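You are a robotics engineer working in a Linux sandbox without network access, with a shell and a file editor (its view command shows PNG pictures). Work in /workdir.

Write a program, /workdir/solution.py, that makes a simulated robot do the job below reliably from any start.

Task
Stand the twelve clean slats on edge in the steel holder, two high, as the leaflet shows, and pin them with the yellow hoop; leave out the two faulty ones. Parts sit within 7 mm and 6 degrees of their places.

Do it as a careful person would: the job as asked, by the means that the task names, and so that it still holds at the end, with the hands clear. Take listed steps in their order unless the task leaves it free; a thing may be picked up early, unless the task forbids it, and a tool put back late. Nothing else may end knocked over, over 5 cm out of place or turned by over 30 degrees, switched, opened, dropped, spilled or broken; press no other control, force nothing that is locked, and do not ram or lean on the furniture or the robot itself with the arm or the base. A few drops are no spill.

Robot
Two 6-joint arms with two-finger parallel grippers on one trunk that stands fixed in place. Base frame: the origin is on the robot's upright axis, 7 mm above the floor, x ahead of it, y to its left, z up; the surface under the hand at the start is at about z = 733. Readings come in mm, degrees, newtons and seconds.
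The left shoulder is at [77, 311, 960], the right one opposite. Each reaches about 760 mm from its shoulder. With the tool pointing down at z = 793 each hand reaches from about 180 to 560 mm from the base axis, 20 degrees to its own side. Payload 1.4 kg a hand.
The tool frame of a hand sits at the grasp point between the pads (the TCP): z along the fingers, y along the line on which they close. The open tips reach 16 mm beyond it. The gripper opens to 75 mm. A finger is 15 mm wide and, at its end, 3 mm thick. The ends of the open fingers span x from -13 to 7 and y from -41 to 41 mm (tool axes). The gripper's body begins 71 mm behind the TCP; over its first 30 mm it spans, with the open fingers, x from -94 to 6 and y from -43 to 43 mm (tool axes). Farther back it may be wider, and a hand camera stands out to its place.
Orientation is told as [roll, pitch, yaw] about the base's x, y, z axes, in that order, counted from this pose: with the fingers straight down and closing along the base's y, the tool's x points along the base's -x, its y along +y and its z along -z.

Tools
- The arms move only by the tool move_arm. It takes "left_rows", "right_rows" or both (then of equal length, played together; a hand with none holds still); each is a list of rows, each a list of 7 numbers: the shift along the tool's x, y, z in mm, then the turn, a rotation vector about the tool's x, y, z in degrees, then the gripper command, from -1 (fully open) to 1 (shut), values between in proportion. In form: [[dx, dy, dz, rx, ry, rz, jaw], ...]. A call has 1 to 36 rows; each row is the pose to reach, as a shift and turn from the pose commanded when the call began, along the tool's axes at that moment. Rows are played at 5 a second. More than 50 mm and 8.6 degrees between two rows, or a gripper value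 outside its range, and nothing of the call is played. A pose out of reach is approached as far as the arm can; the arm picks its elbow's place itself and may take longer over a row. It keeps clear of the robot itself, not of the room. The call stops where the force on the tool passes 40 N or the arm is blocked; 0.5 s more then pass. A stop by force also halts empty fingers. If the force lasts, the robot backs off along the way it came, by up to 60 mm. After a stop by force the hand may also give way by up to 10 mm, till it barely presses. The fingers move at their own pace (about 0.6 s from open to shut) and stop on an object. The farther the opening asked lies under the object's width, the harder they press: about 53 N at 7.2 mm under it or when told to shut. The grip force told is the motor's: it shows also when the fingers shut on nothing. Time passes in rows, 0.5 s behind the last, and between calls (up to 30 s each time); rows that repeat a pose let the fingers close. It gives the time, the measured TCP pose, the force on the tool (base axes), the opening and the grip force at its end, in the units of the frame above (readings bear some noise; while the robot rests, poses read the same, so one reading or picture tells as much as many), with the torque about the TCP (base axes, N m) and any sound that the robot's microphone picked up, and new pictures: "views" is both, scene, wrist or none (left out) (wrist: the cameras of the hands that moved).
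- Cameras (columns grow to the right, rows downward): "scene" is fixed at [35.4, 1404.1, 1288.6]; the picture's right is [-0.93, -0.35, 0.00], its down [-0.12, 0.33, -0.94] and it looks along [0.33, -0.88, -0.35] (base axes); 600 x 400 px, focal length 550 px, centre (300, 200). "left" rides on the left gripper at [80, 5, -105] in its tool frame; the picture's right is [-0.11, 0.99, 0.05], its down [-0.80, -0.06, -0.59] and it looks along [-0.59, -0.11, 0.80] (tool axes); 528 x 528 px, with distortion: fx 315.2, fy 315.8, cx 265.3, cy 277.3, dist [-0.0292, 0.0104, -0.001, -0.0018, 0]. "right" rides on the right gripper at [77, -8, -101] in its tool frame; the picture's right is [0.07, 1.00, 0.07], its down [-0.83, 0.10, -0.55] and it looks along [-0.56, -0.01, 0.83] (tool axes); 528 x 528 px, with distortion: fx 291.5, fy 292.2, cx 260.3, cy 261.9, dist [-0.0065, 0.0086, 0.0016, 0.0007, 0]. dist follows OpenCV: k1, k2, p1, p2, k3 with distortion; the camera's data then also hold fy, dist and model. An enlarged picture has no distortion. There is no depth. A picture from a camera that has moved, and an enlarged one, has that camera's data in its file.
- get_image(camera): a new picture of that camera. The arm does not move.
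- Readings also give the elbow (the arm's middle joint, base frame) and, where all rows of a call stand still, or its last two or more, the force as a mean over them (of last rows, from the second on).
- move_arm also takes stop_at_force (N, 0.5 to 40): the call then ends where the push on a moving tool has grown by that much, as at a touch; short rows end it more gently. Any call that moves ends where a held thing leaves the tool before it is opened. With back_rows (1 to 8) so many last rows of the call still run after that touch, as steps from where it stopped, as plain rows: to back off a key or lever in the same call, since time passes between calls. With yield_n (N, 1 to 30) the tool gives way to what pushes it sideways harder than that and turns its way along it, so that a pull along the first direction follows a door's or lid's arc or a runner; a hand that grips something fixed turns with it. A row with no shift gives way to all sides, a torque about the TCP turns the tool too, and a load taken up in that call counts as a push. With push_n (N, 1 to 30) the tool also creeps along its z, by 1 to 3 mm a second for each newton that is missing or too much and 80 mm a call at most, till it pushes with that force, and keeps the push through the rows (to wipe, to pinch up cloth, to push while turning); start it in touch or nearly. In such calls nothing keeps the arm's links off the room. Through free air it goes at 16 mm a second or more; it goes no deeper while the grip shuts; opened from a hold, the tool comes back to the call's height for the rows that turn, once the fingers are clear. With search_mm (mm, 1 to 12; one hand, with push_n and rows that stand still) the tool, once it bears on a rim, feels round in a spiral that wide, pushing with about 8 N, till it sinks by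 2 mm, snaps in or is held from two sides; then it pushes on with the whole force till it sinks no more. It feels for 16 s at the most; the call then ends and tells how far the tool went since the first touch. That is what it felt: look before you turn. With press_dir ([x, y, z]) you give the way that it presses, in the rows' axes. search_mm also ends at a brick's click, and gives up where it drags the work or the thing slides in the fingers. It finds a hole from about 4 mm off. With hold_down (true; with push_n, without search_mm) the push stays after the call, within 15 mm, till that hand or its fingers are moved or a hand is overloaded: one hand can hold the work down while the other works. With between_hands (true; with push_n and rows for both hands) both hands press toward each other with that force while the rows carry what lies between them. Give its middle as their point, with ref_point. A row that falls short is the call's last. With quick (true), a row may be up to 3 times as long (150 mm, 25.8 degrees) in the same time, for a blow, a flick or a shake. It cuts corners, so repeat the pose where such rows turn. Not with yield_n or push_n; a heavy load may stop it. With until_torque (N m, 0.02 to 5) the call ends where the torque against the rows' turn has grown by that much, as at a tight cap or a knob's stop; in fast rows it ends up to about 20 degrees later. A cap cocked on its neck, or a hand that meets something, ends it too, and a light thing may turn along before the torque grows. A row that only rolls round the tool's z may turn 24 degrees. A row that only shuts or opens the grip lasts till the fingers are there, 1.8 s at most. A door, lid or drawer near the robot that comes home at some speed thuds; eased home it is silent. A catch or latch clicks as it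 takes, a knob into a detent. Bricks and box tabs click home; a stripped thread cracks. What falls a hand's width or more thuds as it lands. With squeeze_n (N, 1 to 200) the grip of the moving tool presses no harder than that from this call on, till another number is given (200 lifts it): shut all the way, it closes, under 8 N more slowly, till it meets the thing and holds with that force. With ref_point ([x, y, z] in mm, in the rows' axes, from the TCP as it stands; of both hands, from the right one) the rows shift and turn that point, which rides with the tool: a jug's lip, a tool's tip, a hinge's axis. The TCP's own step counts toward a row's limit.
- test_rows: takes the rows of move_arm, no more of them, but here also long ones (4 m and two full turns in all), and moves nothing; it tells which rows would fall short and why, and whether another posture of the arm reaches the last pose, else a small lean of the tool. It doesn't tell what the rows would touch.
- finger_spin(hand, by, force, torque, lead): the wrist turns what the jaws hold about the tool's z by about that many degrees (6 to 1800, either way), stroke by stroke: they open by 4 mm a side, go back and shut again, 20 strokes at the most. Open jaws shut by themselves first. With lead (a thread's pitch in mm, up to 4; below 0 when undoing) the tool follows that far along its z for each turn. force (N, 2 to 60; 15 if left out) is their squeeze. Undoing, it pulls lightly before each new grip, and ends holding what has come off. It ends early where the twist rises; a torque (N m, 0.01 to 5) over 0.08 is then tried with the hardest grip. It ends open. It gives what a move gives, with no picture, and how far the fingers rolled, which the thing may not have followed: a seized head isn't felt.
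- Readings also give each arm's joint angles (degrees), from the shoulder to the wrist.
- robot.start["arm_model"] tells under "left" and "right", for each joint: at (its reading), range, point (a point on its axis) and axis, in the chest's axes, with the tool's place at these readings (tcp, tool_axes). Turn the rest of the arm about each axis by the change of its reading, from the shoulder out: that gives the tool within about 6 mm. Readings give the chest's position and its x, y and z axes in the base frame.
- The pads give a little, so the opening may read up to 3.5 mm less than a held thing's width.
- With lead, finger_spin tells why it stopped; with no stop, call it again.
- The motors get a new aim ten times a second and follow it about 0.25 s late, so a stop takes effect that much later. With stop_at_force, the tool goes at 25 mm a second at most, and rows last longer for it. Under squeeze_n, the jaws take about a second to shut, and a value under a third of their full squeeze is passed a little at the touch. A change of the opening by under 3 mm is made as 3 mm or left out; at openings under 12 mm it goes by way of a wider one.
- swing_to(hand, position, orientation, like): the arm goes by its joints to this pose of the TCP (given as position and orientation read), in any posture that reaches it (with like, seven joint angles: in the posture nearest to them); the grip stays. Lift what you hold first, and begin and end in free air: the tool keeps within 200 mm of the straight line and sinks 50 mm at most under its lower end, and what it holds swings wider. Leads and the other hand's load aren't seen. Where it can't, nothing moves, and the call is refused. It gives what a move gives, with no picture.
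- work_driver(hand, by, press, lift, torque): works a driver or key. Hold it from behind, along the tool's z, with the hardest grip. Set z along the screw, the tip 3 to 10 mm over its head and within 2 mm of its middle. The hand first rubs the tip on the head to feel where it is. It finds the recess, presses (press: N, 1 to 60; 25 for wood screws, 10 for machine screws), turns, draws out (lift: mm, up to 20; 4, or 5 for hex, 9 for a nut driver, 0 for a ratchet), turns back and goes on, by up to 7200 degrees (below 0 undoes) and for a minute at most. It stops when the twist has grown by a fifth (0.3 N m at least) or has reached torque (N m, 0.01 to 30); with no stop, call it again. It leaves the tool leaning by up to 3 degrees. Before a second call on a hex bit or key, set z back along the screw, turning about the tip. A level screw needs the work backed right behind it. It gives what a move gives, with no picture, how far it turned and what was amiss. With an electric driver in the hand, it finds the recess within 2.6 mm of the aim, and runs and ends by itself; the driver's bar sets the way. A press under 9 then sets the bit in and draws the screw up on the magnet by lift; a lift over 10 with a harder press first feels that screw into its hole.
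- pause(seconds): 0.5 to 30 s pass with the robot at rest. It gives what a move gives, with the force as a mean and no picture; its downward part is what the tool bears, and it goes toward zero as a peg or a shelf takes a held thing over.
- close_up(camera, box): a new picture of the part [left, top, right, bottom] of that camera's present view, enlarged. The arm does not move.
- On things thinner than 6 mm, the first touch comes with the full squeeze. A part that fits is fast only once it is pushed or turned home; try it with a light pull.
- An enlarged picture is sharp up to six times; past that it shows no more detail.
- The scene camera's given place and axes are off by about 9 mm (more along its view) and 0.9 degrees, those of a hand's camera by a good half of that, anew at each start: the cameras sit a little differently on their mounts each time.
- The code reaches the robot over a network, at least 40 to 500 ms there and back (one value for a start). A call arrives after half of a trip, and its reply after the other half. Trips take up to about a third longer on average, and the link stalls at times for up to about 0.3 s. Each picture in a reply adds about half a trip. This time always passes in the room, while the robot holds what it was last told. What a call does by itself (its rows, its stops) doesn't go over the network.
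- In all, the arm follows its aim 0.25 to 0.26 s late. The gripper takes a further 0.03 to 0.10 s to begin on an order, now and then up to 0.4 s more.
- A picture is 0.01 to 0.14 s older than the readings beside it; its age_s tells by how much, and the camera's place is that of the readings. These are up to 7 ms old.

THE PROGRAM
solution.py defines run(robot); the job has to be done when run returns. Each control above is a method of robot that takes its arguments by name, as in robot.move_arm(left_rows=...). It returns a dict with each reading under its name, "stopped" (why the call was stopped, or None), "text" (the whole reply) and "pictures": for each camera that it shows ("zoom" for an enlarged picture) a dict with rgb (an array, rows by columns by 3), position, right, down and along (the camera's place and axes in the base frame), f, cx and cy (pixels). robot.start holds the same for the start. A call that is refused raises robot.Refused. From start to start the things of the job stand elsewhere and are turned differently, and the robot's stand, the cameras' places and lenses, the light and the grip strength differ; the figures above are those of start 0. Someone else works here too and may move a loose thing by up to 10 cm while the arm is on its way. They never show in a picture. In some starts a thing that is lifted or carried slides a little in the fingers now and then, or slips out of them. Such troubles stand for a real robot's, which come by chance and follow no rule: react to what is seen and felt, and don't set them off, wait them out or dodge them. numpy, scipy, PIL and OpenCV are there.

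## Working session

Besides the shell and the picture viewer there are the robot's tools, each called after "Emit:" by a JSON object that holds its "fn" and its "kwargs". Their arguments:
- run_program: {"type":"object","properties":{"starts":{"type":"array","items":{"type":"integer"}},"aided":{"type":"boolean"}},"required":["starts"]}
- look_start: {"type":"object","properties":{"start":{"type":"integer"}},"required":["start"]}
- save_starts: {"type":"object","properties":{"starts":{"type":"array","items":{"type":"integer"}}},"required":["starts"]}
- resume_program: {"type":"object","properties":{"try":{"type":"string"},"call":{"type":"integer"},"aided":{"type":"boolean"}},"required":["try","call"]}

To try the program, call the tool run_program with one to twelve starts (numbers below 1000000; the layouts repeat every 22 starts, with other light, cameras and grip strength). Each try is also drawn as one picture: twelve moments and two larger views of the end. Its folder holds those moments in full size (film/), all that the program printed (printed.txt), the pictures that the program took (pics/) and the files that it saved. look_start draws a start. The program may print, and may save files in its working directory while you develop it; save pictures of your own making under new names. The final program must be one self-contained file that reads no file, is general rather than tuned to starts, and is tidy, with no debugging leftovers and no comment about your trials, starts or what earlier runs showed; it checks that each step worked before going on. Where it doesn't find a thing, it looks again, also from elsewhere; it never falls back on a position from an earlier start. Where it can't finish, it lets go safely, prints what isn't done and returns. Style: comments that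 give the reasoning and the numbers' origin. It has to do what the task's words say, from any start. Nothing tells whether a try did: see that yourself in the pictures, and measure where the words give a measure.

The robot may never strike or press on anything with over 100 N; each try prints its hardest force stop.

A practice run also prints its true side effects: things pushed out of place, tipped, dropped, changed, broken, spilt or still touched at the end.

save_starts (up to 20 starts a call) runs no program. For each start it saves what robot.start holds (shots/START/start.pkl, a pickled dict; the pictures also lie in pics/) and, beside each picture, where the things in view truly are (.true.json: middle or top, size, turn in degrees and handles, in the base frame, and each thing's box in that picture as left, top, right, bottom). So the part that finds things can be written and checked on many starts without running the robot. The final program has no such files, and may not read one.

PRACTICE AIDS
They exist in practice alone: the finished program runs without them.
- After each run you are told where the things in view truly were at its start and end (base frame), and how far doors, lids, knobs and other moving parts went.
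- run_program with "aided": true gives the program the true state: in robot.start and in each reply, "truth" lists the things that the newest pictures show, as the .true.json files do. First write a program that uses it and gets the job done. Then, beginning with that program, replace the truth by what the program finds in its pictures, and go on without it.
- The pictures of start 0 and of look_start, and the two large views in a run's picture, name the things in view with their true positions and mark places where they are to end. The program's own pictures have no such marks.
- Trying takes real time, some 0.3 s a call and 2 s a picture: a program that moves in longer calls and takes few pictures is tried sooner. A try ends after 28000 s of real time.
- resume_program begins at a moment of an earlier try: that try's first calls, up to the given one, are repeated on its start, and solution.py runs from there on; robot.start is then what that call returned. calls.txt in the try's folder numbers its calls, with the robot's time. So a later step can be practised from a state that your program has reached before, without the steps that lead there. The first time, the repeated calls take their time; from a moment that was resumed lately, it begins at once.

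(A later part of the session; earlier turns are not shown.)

```bash
cd /workdir && cat src/a_*.py src/b_*.py
```

```text
"""Stand twelve slats on edge in the steel holder, two high, and pin them with the hoop."""
from contextlib import suppress
from copy import copy

import cv2
import numpy as np
from numpy.linalg import inv, norm
from scipy import ndimage
from scipy.spatial.transform import Rotation

DEG = np.pi / 180
X, Y, Z = 0, 1, 2
CHANCE = np.random.default_rng(0)


# ---------------------------------------------------------------------------
# Poses are 4 x 4 matrices in mm; most helpers also take stacks of them.
# ---------------------------------------------------------------------------

def shift(x=0.0, y=0.0, z=0.0):
    xyz = np.stack(np.broadcast_arrays(x, y, z), -1)
    pose = np.zeros(xyz.shape[:-1] + (4, 4)) + np.eye(4)
    pose[..., :3, 3] = xyz
    return pose


def turn(axis, angle):
    pose = np.zeros(np.shape(angle) + (4, 4)) + np.eye(4)
    i, j = (axis + 1) % 3, (axis + 2) % 3
    pose[..., i, i] = pose[..., j, j] = np.cos(angle)
    pose[..., j, i] = np.sin(angle)
    pose[..., i, j] = -np.sin(angle)
    return pose


def to_pose(step):
    """The pose of a step [dx, dy, dz, rotation vector]."""
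    step = np.asarray(step, float)
    pose = shift(*step.T[:3])
    pose[..., :3, :3] = Rotation.from_rotvec(step[..., 3:]).as_matrix()
    return pose


def to_step(pose):
    return np.concatenate([pose[..., :3, 3], Rotation.from_matrix(pose[..., :3, :3]).as_rotvec()], -1)


def apply(pose, points):
    """Points given in the frame `pose`, told in the frame that `pose` is given in."""
    points = np.asarray(points, float)
    if points.ndim == 1:
        return pose[..., :3, :3] @ points + pose[..., :3, 3]
    return points @ np.swapaxes(pose[..., :3, :3], -1, -2) + pose[..., None, :3, 3]


def unit(vectors):
    return vectors / (norm(vectors, axis=-1, keepdims=True) + 1e-12)


def grid(*axes):
    """All combinations of the given values, one flat array for each axis."""
    return [a.ravel() for a in np.meshgrid(*[np.asarray(a, float) for a in axes], indexing="ij")]


def spread(mm, degrees):
    """Six sizes for the parts of a step, from one or three of each kind."""
    return np.r_[np.ones(3) * mm, np.ones(3) * np.multiply(degrees, DEG)]


DOWN = np.diag([-1.0, 1.0, -1.0, 1.0])      # the tool at roll = pitch = yaw = 0


def tool_pose(position, orientation):
    roll, pitch, yaw = np.multiply(orientation, DEG)
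    return shift(*position) @ turn(Z, yaw) @ turn(Y, pitch) @ turn(X, roll) @ DOWN


class Trouble(Exception):
    """A step didn't work; the text says what was seen or felt."""


class NoWay(Trouble):
    """No move was found, and none was made."""


class Crowded(Trouble):
    """The robot cut a move short to keep its arms apart."""


# ---------------------------------------------------------------------------
# The arms
# ---------------------------------------------------------------------------

# robot.start["arm_model"], turned back to "upper arm upright, the rest straight ahead":
# the step to each joint from the one before, and its axis.
LINKS = [((0, 0, 0), Z), ((20, 0, 41), Y), ((0, 0, 264), Y), ((245, 0, 60), Y), ((74, 0, 0), Z), ((0, 0, 0), X)]
WRIST_TO_TOOL = shift(166.3, 0, -44) @ turn(Y, 90 * DEG)
LIMITS = np.array([[-148, -88, -88, -88, -88, -118], [148, 118, 85, 88, 88, 118]]) * DEG
STRAIGHT = -np.arctan2(245, 60)             # the elbow's angle with the arm stretched

# How this type of arm yields, from comparing readings with camera poses. Gravity's torque is
# reckoned from rough link masses (link, kg, centre); only its shape matters.
MASSES = [(1, 1.3, (0, 0, 130)), (2, 1.0, (125, 0, 55)), (3, 0.45, (60, 0, 35)), (4, 0.4, (0, 0, 0)),
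          (5, 0.7, (85, 0, 0))]
FLEX = np.array([0, 0.04, 0.04, 0.26, 0.44, 0]) * DEG               # bending for each N m
WEIGHT_PLAY = np.array([0, 0, 0, 0.16, 0.13, 0]) * DEG              # gear play that weight takes up
DRAG_PLAY = np.array([0.16, 0.04, 0.02, 0.02, 0.05, 0.05]) * DEG    # gear play that motion takes up
FRICTION = np.array([0.22, 0.52, 0.48, 0.38, 0.33, 0.33]) * DEG     # a motor trails its aim by this
MOST_BIAS = np.array([1.5, 1.5, 1.5, 3, 3, 3]) * DEG                # and rests off it by no more than this
STIFFNESS = np.array([80, 80, 80, 12, 12, 12]) * 1e3                # of the motors, N mm / rad


def chain(base, q):
    """The frames of the six links and of the tool."""
    frames, pose = [], base
    for i, (step, axis) in enumerate(LINKS):
        pose = pose @ shift(*step) @ turn(axis, q[..., i])
        frames.append(pose)
    return frames + [pose @ WRIST_TO_TOOL]


def unchain(base, tool):
    """The joint angles (elbow up) of a tool pose, and whether the links span that far."""
    wrist = inv(base) @ tool @ inv(WRIST_TO_TOOL)
    x, y, z = np.moveaxis(wrist[..., :3, 3], -1, 0)
    q1 = np.arctan2(y, x)
    local = turn(Z, -q1) @ wrist
    dip = np.arctan2(-local[..., 2, 0], local[..., 0, 0])
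    q5 = np.arcsin(np.clip(local[..., 1, 0], -1, 1))
    q6 = np.arctan2(-local[..., 1, 2], local[..., 1, 1])
    shoulder, upper, fore, hand = (LINKS[i][0] for i in (1, 2, 3, 4))
    out = np.hypot(x, y) - shoulder[X] - hand[X] * np.cos(dip)
    up = z - shoulder[Z] + hand[X] * np.sin(dip)
    a, b = norm(upper), norm(fore)
    cosine = (out ** 2 + up ** 2 - a * a - b * b) / (2 * a * b)
    bend = np.arccos(np.clip(cosine, -1, 1))
    q2 = np.arctan2(out, up) - np.arctan2(b * np.sin(bend), a + b * np.cos(bend))
    q3 = bend + STRAIGHT
    # Under 20 degrees of bend the elbow's angle swings wildly for a small shift of the tool.
    return np.stack([q1, q2, q3, dip - q2 - q3, q5, q6], -1), bend > 20 * DEG


def joint_steps(frames, point):
    """For each joint, how `point` shifts and the hand turns for a radian of it."""
    axes = np.array([frame[:3, axis] for frame, (_, axis) in zip(frames, LINKS)])
    origins = np.array([frame[:3, 3] for frame in frames[:6]])
    return np.c_[np.cross(axes, point - origins), axes]


class Arm:
    """One arm. `motors` are the angles as read, `q` the links' true angles."""

    def __init__(self, name, start):
        self.name = name
        self.side = 1 if name == "left" else -1
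        self.told_base = shift(60, 300 * self.side, 919)
        self.errors = np.zeros((3, 6))      # of the joints' zeros, the arm's foot, the camera's mount
        self.lag = np.zeros(6)              # where the links stand in DRAG_PLAY
        self.heading = np.zeros(6)          # -1 to 1: the way each joint went last
        self.bias = np.zeros(6)             # the middle of each motor's dead band
        self.whim = 0.0                     # how much chance goes into its choices: some, after a mishap
        self.jaw = -1.0
        self.held = None                    # the thing in the fingers,
        self.in_hand = None                 # and its pose in the tool's frame
        self.read(start)
        self.command, self.anchored = self.told_tool, False
        self.told_mount = inv(self.told_tool) @ camera_pose(start["pictures"][name])

    def read(self, reply):
        self.told_tool = tool_pose(reply[self.name + "_position"], reply[self.name + "_orientation"])
        self.motors = unchain(self.told_base, self.told_tool)[0]
        self.opening = reply[self.name + "_opening"]

    @property
    def base(self):
        return self.told_base @ to_pose(self.errors[1])

    @property
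    def mount(self):
        return self.told_mount @ to_pose(self.errors[2])

    @property
    def q(self):
        q = self.motors + self.errors[0]
        return q + self.sag(q) + self.lag

    @property
    def tool(self):
        return self.tool_at(self.q)

    def tool_at(self, q):
        return chain(self.base, q)[-1]

    def sag(self, q):
        frames = chain(self.told_base, q)
        torque = np.zeros(q.shape)
        for link, mass, centre in MASSES:
            for j in range(1, link + 1):
                lever = apply(frames[link], centre) - frames[j][..., :3, 3]
                moment = np.cross(lever, [0, 0, -9.81e-3 * mass])
                torque[..., j] += (moment * frames[j][..., :3, LINKS[j][1]]).sum(-1)
        return FLEX * torque + WEIGHT_PLAY * np.tanh(torque / 0.1)

    def droop(self, q):
        """How far the motors give way under what the hand holds."""
        if not self.held:
            return np.zeros(6)
        frames = chain(self.base, q)
        lever = joint_steps(frames, apply(frames[-1], self.in_hand[:3, 3]))[:, Z]
        return lever * self.held.weight * self.held.scale ** 3 / STIFFNESS

    def solve(self, tool):
        """The angles for true tool poses, and the degrees left to the nearest joint limit."""
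        q, spans = unchain(self.base, tool)
        motors = q - self.errors[0]
        room = np.minimum(motors - LIMITS[0], LIMITS[1] - motors).min(-1) / DEG
        return q, np.where(spans, room, -90.0)

    def aims(self, path, force):
        """The motors' aims that take the links along `path` and make the tips push with `force`.

        Each aim leads by the joint's friction and play in the way that the joint is going, and by its load.
        """
        lead = np.zeros(path.shape)
        for i, step in enumerate(np.diff(path, axis=0, prepend=[self.q])):
            self.heading = np.clip(self.heading + step / (0.12 * DEG), -1, 1)
            self.lag = np.clip(self.lag - 2 * step, -DRAG_PLAY, DRAG_PLAY)
            lead[i] = self.bias + FRICTION * self.heading - self.lag + self.droop(path[i])
            if force is not None:
                frames = chain(self.base, path[i])
                lead[i] += joint_steps(frames, apply(frames[-1], (0, 0, 10)))[:, :3] @ force / STIFFNESS
        low, high = LIMITS[0] + 0.5 * DEG, LIMITS[1] - 0.5 * DEG
        low[2] = STRAIGHT + 10 * DEG
        return np.clip(path - self.errors[0] - self.sag(path) + lead, low, high)


def pace(paths, mm, degrees):
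    """Cut joint paths that run together into equal rows of at most `mm` and `degrees`."""
    fine = np.linspace(0, 1, 121)
    effort = np.full(len(fine) - 1, 1e-6)

    def at(path, where):
        return np.stack([np.interp(where, np.linspace(0, 1, len(path)), joint) for joint in path.T], -1)

    for arm, path in paths.items():
        tools = arm.tool_at(at(path, fine))
        steps = to_step(inv(tools[:-1]) @ tools[1:])
        effort = np.maximum(effort, norm(steps[:, :3], axis=1) / mm)
        effort = np.maximum(effort, norm(steps[:, 3:], axis=1) / (degrees * DEG))
    effort = np.r_[0, np.cumsum(effort)]
    marks = np.linspace(0, effort[-1], int(np.ceil(effort[-1])) + 1)
    if len(marks) > 3:                      # ease in and out with half rows
        marks = np.r_[0, (marks[1:] + marks[:-1]) / 2, marks[-1]]
    return {arm: at(path, np.interp(marks[1:], effort, fine)) for arm, path in paths.items()}


class Rig:
    """The robot, with moves told as true joint angles or tool poses."""

    def __init__(self, robot):
        self.robot = robot
        self.reply = robot.start
        self.mishaps = Trouble, robot.Refused
        self.arms = self.left, self.right = Arm("left", robot.start), Arm("right", robot.start)

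    def other(self, arm):
        return self.right if arm is self.left else self.left

    def call(self, tool, **arguments):
        self.reply = getattr(self.robot, tool)(**arguments)
        for arm in self.arms:
            arm.read(self.reply)
        return self.reply

    def anchor(self, arm):
        """Rows count from the commanded pose, which isn't told; swing_to sets it outright."""
        position, orientation, angles = (list(self.reply[f"{arm.name}_{what}"])
                                         for what in ("position", "orientation", "joint angles"))
        arm.command = tool_pose(position, orientation)
        arm.anchored = False                # if refused, the reading is the best guess, a few mm off
        with suppress(self.robot.Refused):
            self.call("swing_to", hand=arm.name, position=position, orientation=orientation, like=angles)
            arm.anchored = True

    def follow(self, paths, mm=36.0, force=None, touching=False):
        """Play joint paths from where the arms stand, `mm` to a row (the limits are 50 mm and
        8.6 degrees; the rest is left for the aims' lead)."""
        for arm in paths:
            if not arm.anchored:
                self.anchor(arm)
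        paths = pace({arm: np.vstack([arm.q, path]) for arm, path in paths.items()}, mm, min(5.5, mm / 2))
        before = {arm: arm.motors for arm in paths}
        aims = {arm: arm.aims(path, force) for arm, path in paths.items()}
        self.play({arm: chain(arm.told_base, aim)[-1] for arm, aim in aims.items()})
        if force is None and not touching:
            for arm, aim in aims.items():
                # A joint that has moved freely rests at the edge of its dead band.
                moved = (arm.motors - before[arm]) * arm.heading > 0.25 * DEG
                middle = aim[-1] - arm.motors - FRICTION * arm.heading - arm.droop(arm.q)
                arm.bias = np.clip(arm.bias + np.where(moved, 0.6, 0.35) * (middle - arm.bias), -MOST_BIAS, MOST_BIAS)

    def play(self, commands):
        """Send commanded tool poses as rows, halving any that are too long."""
        commands = {arm: np.concatenate([[arm.command], poses]) for arm, poses in commands.items()}
        while True:
            steps = {arm: to_step(inv(poses[:-1]) @ poses[1:]) for arm, poses in commands.items()}
            long = np.nonzero(np.any([(norm(s[:, :3], axis=1) > 49) | (norm(s[:, 3:], axis=1) > 8.4 * DEG)
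                                      for s in steps.values()], 0))[0]
            if not len(long):
                break
            commands = {arm: np.insert(poses, long + 1, poses[long] @ to_pose(steps[arm][long] / 2), 0)
                        for arm, poses in commands.items()}
        for first in range(1, max(map(len, commands.values())), 36):
            rows = {}
            for arm, poses in commands.items():
                part = poses[first:first + 36]
                rows[arm.name + "_rows"] = [[*step.tolist(), float(arm.jaw)]
                                            for step in to_step(inv(arm.command) @ part) / spread(1, 1)]
                arm.command = part[-1]
            reply = self.call("move_arm", **rows)
            if reply["stopped"] or "approached as far as" in reply["text"]:
                for arm in self.arms if reply["stopped"] else commands:
                    arm.anchored = False
                if "meet the other arm" in reply["text"] and not reply["stopped"]:
                    raise Crowded("the arms came too near each other")
                raise Trouble(f"a move ended early: {reply['stopped'] or 'out of reach'}")

    def line(self, arm, *tools, mm=20.0, **how):
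        """Take the tool straight to a pose, or through several."""
        poses = np.concatenate([start @ to_pose(np.linspace(0, 1, 9)[1:, None] * to_step(inv(start) @ end))
                                for start, end in zip((arm.tool, *tools), tools)])
        path, room = arm.solve(poses)
        if -90 < room[-1] < -2 or norm(arm.tool_at(path[-1])[:3, 3] - poses[-1, :3, 3]) > 3:
            raise Trouble(f"the {arm.name} hand can't reach {poses[-1, :3, 3].round()}")
        self.follow({arm: path}, mm, **how)

    def settle(self, arm, tool, within=1.5, axes=np.eye(4), tries=6, point=(0, 0, 0)):
        """Correct till a `point` of the tool is `within` mm (one value or three, along `axes`) of its place."""
        for _ in range(tries):
            miss = axes[:3, :3].T @ (apply(arm.tool, point) - apply(tool, point))
            if (abs(miss) < within).all() and norm(to_step(inv(tool) @ arm.tool)[3:]) < 0.8 * DEG:
                return
            self.line(arm, tool)

    def set_jaw(self, arm, opening):
        arm.jaw = np.clip(1 - opening / 37.5, -1, 1)

    def grip(self, arm, opening):
        """Move only the fingers. Three rows cover the half second that they may take to begin."""
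        self.set_jaw(arm, opening)
        if arm.anchored:
            with suppress(Trouble):         # an arm that bears on something may be denied its own pose
                return self.play({arm: np.array([arm.command] * 3)})
        self.anchor(arm)
        self.play({arm: np.array([arm.command] * 3)})

    def look(self, arm, around=None):
        """A picture from the hand's camera, enlarged to the points `around` if there are any."""
        if around is None:
            return View(arm, self.robot.get_image(camera=arm.name)["pictures"][arm.name])
        lens = self.robot.start["pictures"][arm.name]
        local = apply(inv(arm.tool @ arm.mount), around)
        pixels = lens["f"] * local[:, :2] / local[:, 2:] + [lens["cx"], lens["cy"]]
        size = min(lens["rgb"].shape[:2])
        half = np.clip(np.ptp(pixels, axis=0).max() / 2 + 12, size / 10, size / 2)
        middle = np.clip((pixels.min(0) + pixels.max(0)) / 2, half, size - half)
        box = [int(v) for v in (*(middle - half), *(middle + half))]
        return View(arm, self.robot.close_up(camera=arm.name, box=box)["pictures"]["zoom"])
```

```bash
cd /workdir && cat src/c_*.py
```

```text
# ---------------------------------------------------------------------------
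# Shapes, measured in pictures from several sides. The job's things are told at their nominal
# size; all share one scale, which the survey finds.
# ---------------------------------------------------------------------------

LENGTH, WIDTH, THICK = 300.0, 45.0, 19.0    # a slat, along its own x, y, z

# The holder's frame: on the bench midway between its two holes, x to the stop, y to the posts.
LEG_X, HOLE_RADIUS, BEARER_Z, POST_Y, STOP_X = 85.0, 6.5, 30.0, 122.7, 153.0
HOLDER_BOXES = [((-118, -22, 0), (158, 149, 7)),                                        # plate
                ((-99, -22, 0), (-71, 149, 30)), ((71, -22, 0), (99, 149, 30)),         # bearers
                ((-97, 123, 0), (-73, 141, 135)), ((73, 123, 0), (97, 141, 135)),       # posts
                ((153, 12, 0), (159, 141, 122))]                                        # stop

# The hoop's frame: in the middle of its black sleeve, x along the bar, z up.
ROD_RADIUS, SLEEVE_RADIUS, SLEEVE_X, LEG_LENGTH, PARKED_Z = 5.0, 9.0, 39.0, 155.0, 160.0
HOOP_BOXES = [((-90, -9, -9), (90, 9, 9)), ((-90, -5, -155), (-80, 5, 0)), ((80, -5, -155), (90, 5, 0))]
BLOCK_BOX = ((-114, -15, -160), (114, 15, -116))        # what the hoop is parked in

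# A finger in the tool's frame: at each z, its least x and its thickness. Its other edge is at x = 7.
TIP_Z = 16.0
FINGER = np.array([(16, -6, 3), (3, -11, 5.5), (-10, -22, 8.5), (-30, -41, 16), (-48, -66, 23), (-58, -94, 24),
                   (-70, -94, 24)])

# Mixes of red, green and blue that fall off from a thing to what lies beside it.
WOOD = np.array([1.0, 0.0, -0.85])          # wood against the bench, steel or the wall
LIT_WOOD = np.array([1.0, 0.0, -0.3])       # a slat's top against its shaded side
YELLOW = np.array([-0.7, 1.7, -1.0])        # the hoop against wood or anything grey
DARK = np.array([-0.5, -0.5, -0.5])         # a hole against the steel round it


def is_yellow(rgb):
    return (rgb @ YELLOW > 12 + 0.2 * rgb[..., 1]) & (rgb[..., 0] > 0.9 * rgb[..., 1])


def corners(low, high):
    return np.stack(grid(*zip(low, high)), -1)


def placed(pose, boxes, scale=1.0):
    """Boxes given by two corners in the frame `pose`, as (pose of the middle, half sizes)."""
    return [(pose @ shift(*np.add(high, low) * scale / 2), np.subtract(high, low) * scale / 2) for low, high in boxes]


def hidden(eye, points, boxes):
    """Whether a box lies between the eye and each point."""
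    result = np.zeros(points.shape[:-1], bool)
    for pose, half in boxes:
        start = apply(inv(pose), eye)
        ray = apply(inv(pose), points) - start + 1e-9
        a, b = (-half - start) / ray, (half - start) / ray
        enter, leave = np.minimum(a, b).max(-1), np.maximum(a, b).min(-1)
        result |= (enter < leave) & (leave > 0) & (enter < 1)
    return result


class Thing:
    """Something rigid. Its outline(eye) gives points on the edges to be seen from `eye`, in its
    own frame, each with the edge's direction, the way outward and the colour mix that falls there."""
    shape = []

    def __init__(self, pose, scale):
        self.pose, self.scale = pose, scale

    @property
    def middle(self):
        return self.pose[:3, 3]

    def boxes(self):
        return placed(self.pose, self.shape, self.scale)


def slat_edges():
    """Points about 14 mm apart on a slat's twelve edges, with the normals of the two faces."""
    half, rows = np.array([LENGTH, WIDTH, THICK]) / 2, []
    for axis, count, part in ((X, 20, 0.94), (Y, 5, 0.7), (Z, 3, 0.5)):
        along, first, second = np.roll(np.eye(3), -axis, 0)
        for t, a, b in zip(*grid(np.linspace(-part, part, count), (-1, 1), (-1, 1))):
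            rows.append(((t * along + a * first + b * second) * half, along, a * first, b * second))
    return np.swapaxes(rows, 0, 1)


class Slat(Thing):
    shape = [((-LENGTH / 2, -WIDTH / 2, -THICK / 2), (LENGTH / 2, WIDTH / 2, THICK / 2))]
    edges = slat_edges()
    balls = np.array([(x, y, 0, 11) for x, y in zip(*grid(np.linspace(-142, 142, 17), (-14, 14)))])
    weight = 1.3        # N, of pine
    lying = True        # then only the top's edges count: the lower ones are lost in shadow
    flaw = 0.0

    @property
    def on_edge(self):
        return abs(self.pose[Z, Y]) > abs(self.pose[Z, Z])

    def core(self):
        """Points on its middle line, which is half its thickness from its faces."""
        return apply(self.pose, np.linspace(-0.5, 0.5, 21)[:, None] * [(LENGTH - THICK) * self.scale, 0, 0])

    def room(self, boxes):
        return distance(self.core(), boxes).min()

    def outline(self, eye):
        points, along, first, second = self.edges
        points = points * self.scale
        sight = apply(inv(self.pose), eye) - points
        seen_1, seen_2 = (first * sight).sum(1) > 0, (second * sight).sum(1) > 0
        lighter = (first - second) @ self.pose[Z, :3]       # the light comes from above
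        top_1 = seen_1 & (lighter > 0.6) & (first @ self.pose[Z, :3] > 0.3)
        top_2 = seen_2 & (lighter < -0.6) & (second @ self.pose[Z, :3] > 0.3)
        rim = seen_1 != seen_2
        outward = np.where(rim[:, None], first + second, np.where(top_1[:, None], second, first))
        colour = np.where(rim[:, None], WOOD, LIT_WOOD)
        keep = top_1 | top_2 | (rim & (not self.lying))
        return points[keep], along[keep], outward[keep], colour[keep]


class Holder(Thing):
    """Found by its two holes: the grey edges have little contrast, and slats come to hide them."""
    shape = HOLDER_BOXES

    def outline(self, eye):
        x, angle = grid((-LEG_X, LEG_X), np.arange(16) * np.pi / 8)
        outward = np.c_[np.cos(angle), np.sin(angle), 0 * x]
        points = np.c_[x, 0 * x, BEARER_Z + 0 * x] + HOLE_RADIUS * outward
        return points * self.scale, np.cross(outward, [0, 0, 1]), outward, np.tile(DARK, (len(x), 1))


class Hoop(Thing):
    shape = HOOP_BOXES
    weight = 3.0        # N, of steel
    # The middle line of the straight yellow parts, and its direction; then the legs' round ends.
    spine = np.array([((x, 0, z), (0, 0, 1)) for x in (-LEG_X, LEG_X) for z in np.arange(-146, -24, 6)]
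                     + [((s * x, 0, 0), (1, 0, 0)) for s in (-1, 1) for x in np.arange(44, 66, 4)]
                     + [((x, 0, ROD_RADIUS - LEG_LENGTH), unit(np.array([1, 0, slope])))
                        for x in (-LEG_X, LEG_X) for slope in (-1, 0, 1)], float)
    # The round sleeve rolls between the pads by up to 6 degrees, which swings the legs.
    balls = np.c_[spine[::2, 0], 9 - spine[::2, 0, Z] / 15]

    def outline(self, eye):
        middle, along = np.tile(self.spine[:, 0], (2, 1)), np.r_[self.spine[:, 1], -self.spine[:, 1]]
        outward = unit(np.cross(along, apply(inv(self.pose), eye) - middle * self.scale))
        keep = (middle[:, Z] > ROD_RADIUS - LEG_LENGTH) | (outward[:, Z] < 0)
        points = (middle + ROD_RADIUS * outward) * self.scale
        return points[keep], along[keep], outward[keep], np.tile(YELLOW, (keep.sum(), 1))


# ---------------------------------------------------------------------------
# Measuring in pictures
# ---------------------------------------------------------------------------

def camera_pose(picture):
    pose = shift(*picture["position"])
    pose[:3, :3] = Rotation.from_matrix(np.c_[picture["right"], picture["down"], picture["along"]]).as_matrix()
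    return pose


class View:
    """A hand camera's picture without distortion, and where it was truly taken from."""

    def __init__(self, arm, picture, told_mount=None):
        self.arm, self.opening = arm, arm.opening
        self.angles = arm.q - arm.errors[0]
        self.told_mount = inv(arm.told_tool) @ camera_pose(picture) if told_mount is None else told_mount
        self.nudge = np.zeros(6)            # what the arm's model leaves unexplained in this view
        self.f, self.centre = picture["f"], np.array([picture["cx"], picture["cy"]]) - 0.5
        self.rgb = np.ascontiguousarray(picture["rgb"], np.uint8)
        self.size = self.rgb.shape[1::-1]
        if picture.get("dist") is not None:
            ideal = np.array([[self.f, 0, self.centre[0]], [0, self.f, self.centre[1]], [0, 0, 1]])
            lens = ideal.copy()
            lens[1, 1] = picture["fy"]
            maps = cv2.initUndistortRectifyMap(lens, np.array(picture["dist"], float), None, ideal, self.size,
                                               cv2.CV_32FC1)
            self.rgb = cv2.remap(self.rgb, *maps, cv2.INTER_CUBIC, borderMode=cv2.BORDER_REPLICATE)
        self.rgb = self.rgb.astype(np.float32)
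        self.locate()
        self.mask_hand()

    def locate(self):
        self.frames = chain(self.arm.base, self.angles + self.arm.errors[0])
        self.pose = self.frames[-1] @ self.told_mount @ to_pose(self.arm.errors[2]) @ to_pose(self.nudge)
        self.eye = self.pose[:3, 3]

    def mask_hand(self, margin=2.0):
        """Mark what the camera's own hand hides, with `margin` mm to spare."""
        parts = [corners((-94, -46, -100), (9, 46, -58 + margin))]
        for side in (-1, 1):
            rings = [corners((x - margin, side * (self.opening / 2 - margin), z),
                             (7 + margin, side * (self.opening / 2 + thick + margin), z + margin))
                     for z, x, thick in FINGER]
            parts += [np.r_[a, b] for a, b in zip(rings, rings[1:])]
        self.clear = np.zeros(self.rgb.shape[:2], np.uint8)
        self.clear[4:-4, 4:-4] = 1
        for part in parts:
            pixels = np.clip(self.project(apply(self.frames[-1], part))[0], -2e4, 2e4)
            cv2.fillConvexPoly(self.clear, cv2.convexHull(pixels.astype(np.int32)), 0)

    def project(self, points):
        """Pixels, and the pixels that a mm spans there."""
        local = (points - self.eye) @ self.pose[:3, :3]
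        zoom = self.f / np.maximum(local[..., 2], 0.01)
        return local[..., :2] * zoom[..., None] + self.centre, zoom

    def sees(self, pixels):
        index = np.clip(pixels, 0, np.subtract(self.size, 1)).round().astype(int)
        return self.clear[index[..., 1], index[..., 0]] > 0

    def sample(self, pixels, image=None):
        image = self.rgb if image is None else image
        flat = np.clip(pixels, -9, 9999).astype(np.float32).reshape(len(pixels), -1, 2)
        values = cv2.remap(image, flat, None, cv2.INTER_LINEAR, borderMode=cv2.BORDER_REPLICATE)
        return values.reshape(pixels.shape[:-1] + image.shape[2:])


class Edges:
    """The edge points of a thing that a view should show, and where it does show them."""

    def __init__(self, view, thing, screens=()):
        self.view, self.thing = view, thing
        local, along, outward, colour = thing.outline(view.eye)
        points = apply(thing.pose, local)
        pixels, zoom = view.project(points)
        tangent = view.project(apply(thing.pose, local + along))[0] - pixels
        normal = unit(tangent[:, ::-1] * [1, -1])
        normal *= np.sign(((view.project(apply(thing.pose, local + outward))[0] - pixels) * normal).sum(1))[:, None]
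        keep = view.sees(pixels) & (norm(tangent, axis=1) > 0.2 * zoom) & ~hidden(view.eye, points, screens)
        self.local, self.along, self.outward, self.colour = local[keep], along[keep], outward[keep], colour[keep]
        self.pixels, self.zoom, self.normal = pixels[keep], zoom[keep], normal[keep]
        self.found = np.zeros(keep.sum(), bool)

    def find(self, reach):
        """Move each point to the steepest fall of its colour within `reach` mm across the edge."""
        if not len(self.pixels):
            return self
        reach = np.clip(reach * self.zoom, 2, 40)[:, None]
        steps = np.arange(-int(reach.max()) - 3, int(reach.max()) + 3.1, 0.5)
        across = self.pixels[:, None] + self.normal[:, None] * steps[:, None]
        sideways = (self.normal[:, ::-1] * [1, -1])[:, None]
        width = 1 if isinstance(self.thing, Holder) else 2          # a hole's edge curves away
        profile = np.mean([self.view.sample(across + k * sideways) for k in range(-width, width + 1)], 0)
        fall = -2 * ndimage.gaussian_filter1d(np.einsum("nsc,nc->ns", profile, self.colour), 1.6, axis=1, order=1)
        peaks = (fall >= np.roll(fall, 1, 1)) & (fall > np.roll(fall, -1, 1)) & (abs(steps) <= reach)
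        best = np.clip(np.argmax(fall * peaks * (1 - 0.4 * (steps / reach) ** 2), 1), 1, len(steps) - 2)
        index = np.arange(len(best))
        a, b, c = (fall[index, best + k] for k in (-1, 0, 1))
        # Grain alone makes falls of up to about 2 levels a pixel.
        self.found = peaks[index, best] & (b > 3.5)
        offset = np.where(self.found, steps[best] + 0.25 * (a - c) / np.minimum(a - 2 * b + c, -1e-6), 0)
        self.pixels = self.pixels + self.normal * offset[:, None]
        self.found &= self.view.sees(self.pixels + 2 * self.normal)
        return self

    def misfit(self):
        """The model's points, their pixels beyond the found edges, and those pixels' gradient."""
        points = apply(self.thing.pose, self.local)
        pixels, zoom = self.view.project(points)
        depthwise = -((pixels - self.view.centre) * self.normal).sum(1) / self.view.f
        gradient = (np.c_[self.normal, depthwise] * zoom[:, None]) @ self.view.pose[:3, :3].T
        return points, ((pixels - self.pixels) * self.normal).sum(1), gradient

    def agree(self, mm=1.5):
        return self.found & (abs(self.misfit()[1]) < np.maximum(mm * self.zoom, 1))


def step_gradient(pose, points, gradient):
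    """How misfits change with a step of the frame `pose`, if the points ride with it."""
    return np.c_[gradient @ pose[:3, :3], np.cross(points - pose[:3, 3], gradient) @ pose[:3, :3]]


def fit(thing, views, freedom, reaches=(8, 5, 3, 2), screens=()):
    """Move a thing onto its edges, by about `freedom` at most. Gives the edges last found."""
    start = thing.pose
    for reach in reaches:
        found = [Edges(view, thing, screens).find(reach) for view in views]
        for softness in (0.5, 0.3, 0.2):
            weights = np.diag(1 / freedom ** 2)
            pull = weights @ to_step(inv(start) @ thing.pose)
            for edges in found:
                points, misfit, gradient = edges.misfit()
                rows = step_gradient(thing.pose, points, gradient)
                # An edge is good to half a pixel, the camera's place to about a mm; strays fade out.
                weight = edges.found / (0.25 + edges.zoom ** 2) / (1 + (misfit / (softness * reach * edges.zoom)) ** 2)
                weights = weights + rows.T @ (rows * weight[:, None])
                pull = pull + rows.T @ (weight * misfit)
            thing.pose = thing.pose @ to_pose(-np.linalg.solve(weights, pull))
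    return found


def agreement(found, least=10):
    """The share of the expected edge points that were seen in place."""
    agree = np.concatenate([edges.agree() for edges in found])
    return agree.sum() / max(len(agree), least)


def contrast(edges, poses, mm):
    """How well the picture would show the edges, `mm` to either side, at each of many poses."""
    view = edges.view
    if not len(edges.local):
        return np.zeros(len(poses))
    pixels = view.project(apply(poses, edges.local))[0]
    aside = edges.normal * np.maximum(mm * edges.zoom, 2)[:, None]
    fall = np.einsum("pnc,nc->pn", view.sample(pixels - aside) - view.sample(pixels + aside), edges.colour)
    return np.where(view.sees(pixels - aside) & view.sees(pixels + aside), np.tanh(fall / 40), 0.3).sum(1)


class Plan:
    """Views redrawn as seen from straight above on the level z; what's at that level lines up."""

    def __init__(self, views, z, cell, low=(100, -900), high=(950, 950), screens=()):
        self.cell, self.low = cell, np.array(low, float)
        x, y = np.meshgrid(*[np.arange(a, b, cell) for a, b in zip(low, high)])
        points = np.stack([x, y, z + 0 * x], -1)
        self.layers = []
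        for view in views:
            pixels = view.project(points)[0]
            seen = view.sees(pixels) & (unit(view.eye - points)[..., Z] > 0.42)     # not at a graze
            seen[seen] = ~hidden(view.eye, points[seen], screens)
            self.layers.append((view.sample(pixels), seen))


def slat_candidates(views, top, width, length, screens=()):
    """Poses on the level `top` at which the views show a light strip of that size, best first."""
    plan = Plan(views, top, 3.0, screens=screens)
    total, count, wooden = 0.0, 0.0, 0.0
    for rgb, seen in plan.layers:
        light = cv2.GaussianBlur(rgb @ np.float32([1, 0, -0.55]), (0, 0), 0.8)
        slope = np.stack(np.gradient(light)[::-1], -1)
        seen = ndimage.binary_erosion(seen, iterations=2).astype(np.float32)
        total = total + slope / np.hypot(norm(slope, axis=-1), 8)[..., None] * seen[..., None]
        wooden = wooden + seen * (rgb[..., 0] > 1.12 * rgb[..., 2])
        count = count + seen
    maps = np.dstack([total, wooden, count]) / np.maximum(count, 1)[..., None]
    left, upper, wide, high = cv2.boundingRect(np.uint8(maps[..., 2] > 0.5))
    long, short = round(length / plan.cell / 2), round(width / plan.cell / 2)
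    size = int(np.hypot(wide, high)) + 2 * long
    hits = []
    for angle in np.arange(-90, 90, 1.5) * DEG:
        axes = turn(Z, angle)[:2, :2]
        warp = np.c_[axes, [left + wide / 2, upper + high / 2] - axes @ [size / 2, size / 2]]
        turned = cv2.warpAffine(maps, warp, (size, size), flags=cv2.INTER_LINEAR | cv2.WARP_INVERSE_MAP)
        slope_x, slope_y, wood, seen = cv2.split(turned)
        cover = cv2.blur(seen, (2 * long + 1, 1))
        sides = cv2.blur(float(axes[0, 1]) * slope_x + float(axes[1, 1]) * slope_y, (2 * long + 1, 1))
        sides /= np.maximum(cover, 0.6)
        ends = cv2.blur(float(axes[0, 0]) * slope_x + float(axes[1, 0]) * slope_y, (5, 2 * short - 1))
        # Light must rise at one long side and fall at the other; the ends then tell the middle.
        score = np.minimum(np.roll(sides, short, 0), -np.roll(sides, -short, 0))
        if score.max() < 0.45:
            continue
        area = (2 * long + 1, 2 * short - 1)
        score *= (score > 0.45) & (cv2.blur(wood, area) > 0.4 * cv2.blur(seen, area))
        score += 0.15 * (np.roll(ends, long, 1) - np.roll(ends, -long, 1))
        for row, column in zip(*np.nonzero((score > 0.45) & (score == cv2.dilate(score, np.ones((9, 41)))))):
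            hits.append((score[row, column], *(plan.low + plan.cell * (warp @ [column, row, 1])), angle))
    return [shift(x, y, top) @ turn(Z, angle) for _, x, y, angle in sorted(hits, reverse=True)]


def distance(points, boxes):
    """From each point to the nearest box; below 0 inside one."""
    nearest = np.full(points.shape[:-1], 1e3)
    for pose, half in boxes:
        beyond = abs((points - pose[:3, 3]) @ pose[:3, :3]) - half
        outside = np.maximum(beyond, 0)
        inside = np.minimum(np.maximum(np.maximum(beyond[..., 0], beyond[..., 1]), beyond[..., 2]), 0)
        nearest = np.minimum(nearest, np.sqrt(np.einsum("...i,...i", outside, outside)) + inside)
    return nearest


def overlap(slat, others):
    """The share of a slat's middle line that lies in or within 12 mm of other slats."""
    return np.mean(distance(slat.core(), [box for other in others for box in other.boxes()]) < 12)


def flaw(slat, views, screens=()):
    """The share of a slat's top that is far darker or greyer than its best wood: knots or stain."""
    x, y = np.meshgrid(np.arange(-142, 143, 2.0), np.arange(-16, 17, 2.0))
    up = THICK / 2 * np.sign(slat.pose[2, 2])
    points = apply(slat.pose, np.stack([x, y, up + 0 * x], -1) * slat.scale)
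    layers = []
    for view in views:
        pixels = view.project(points)[0]
        seen = view.sees(pixels) & ~hidden(view.eye, points, screens)
        if seen.mean() > 0.4 and unit(view.eye - slat.middle)[Z] > 0.42:
            light = cv2.GaussianBlur(view.sample(pixels) @ [1, 0, -0.6], (0, 0), 1.2)
            layers.append(np.ma.array(light / np.percentile(light[seen], 85), mask=~seen))
    return float((np.ma.median(np.ma.array(layers), 0) < 0.72).mean()) if layers else 0.0
```

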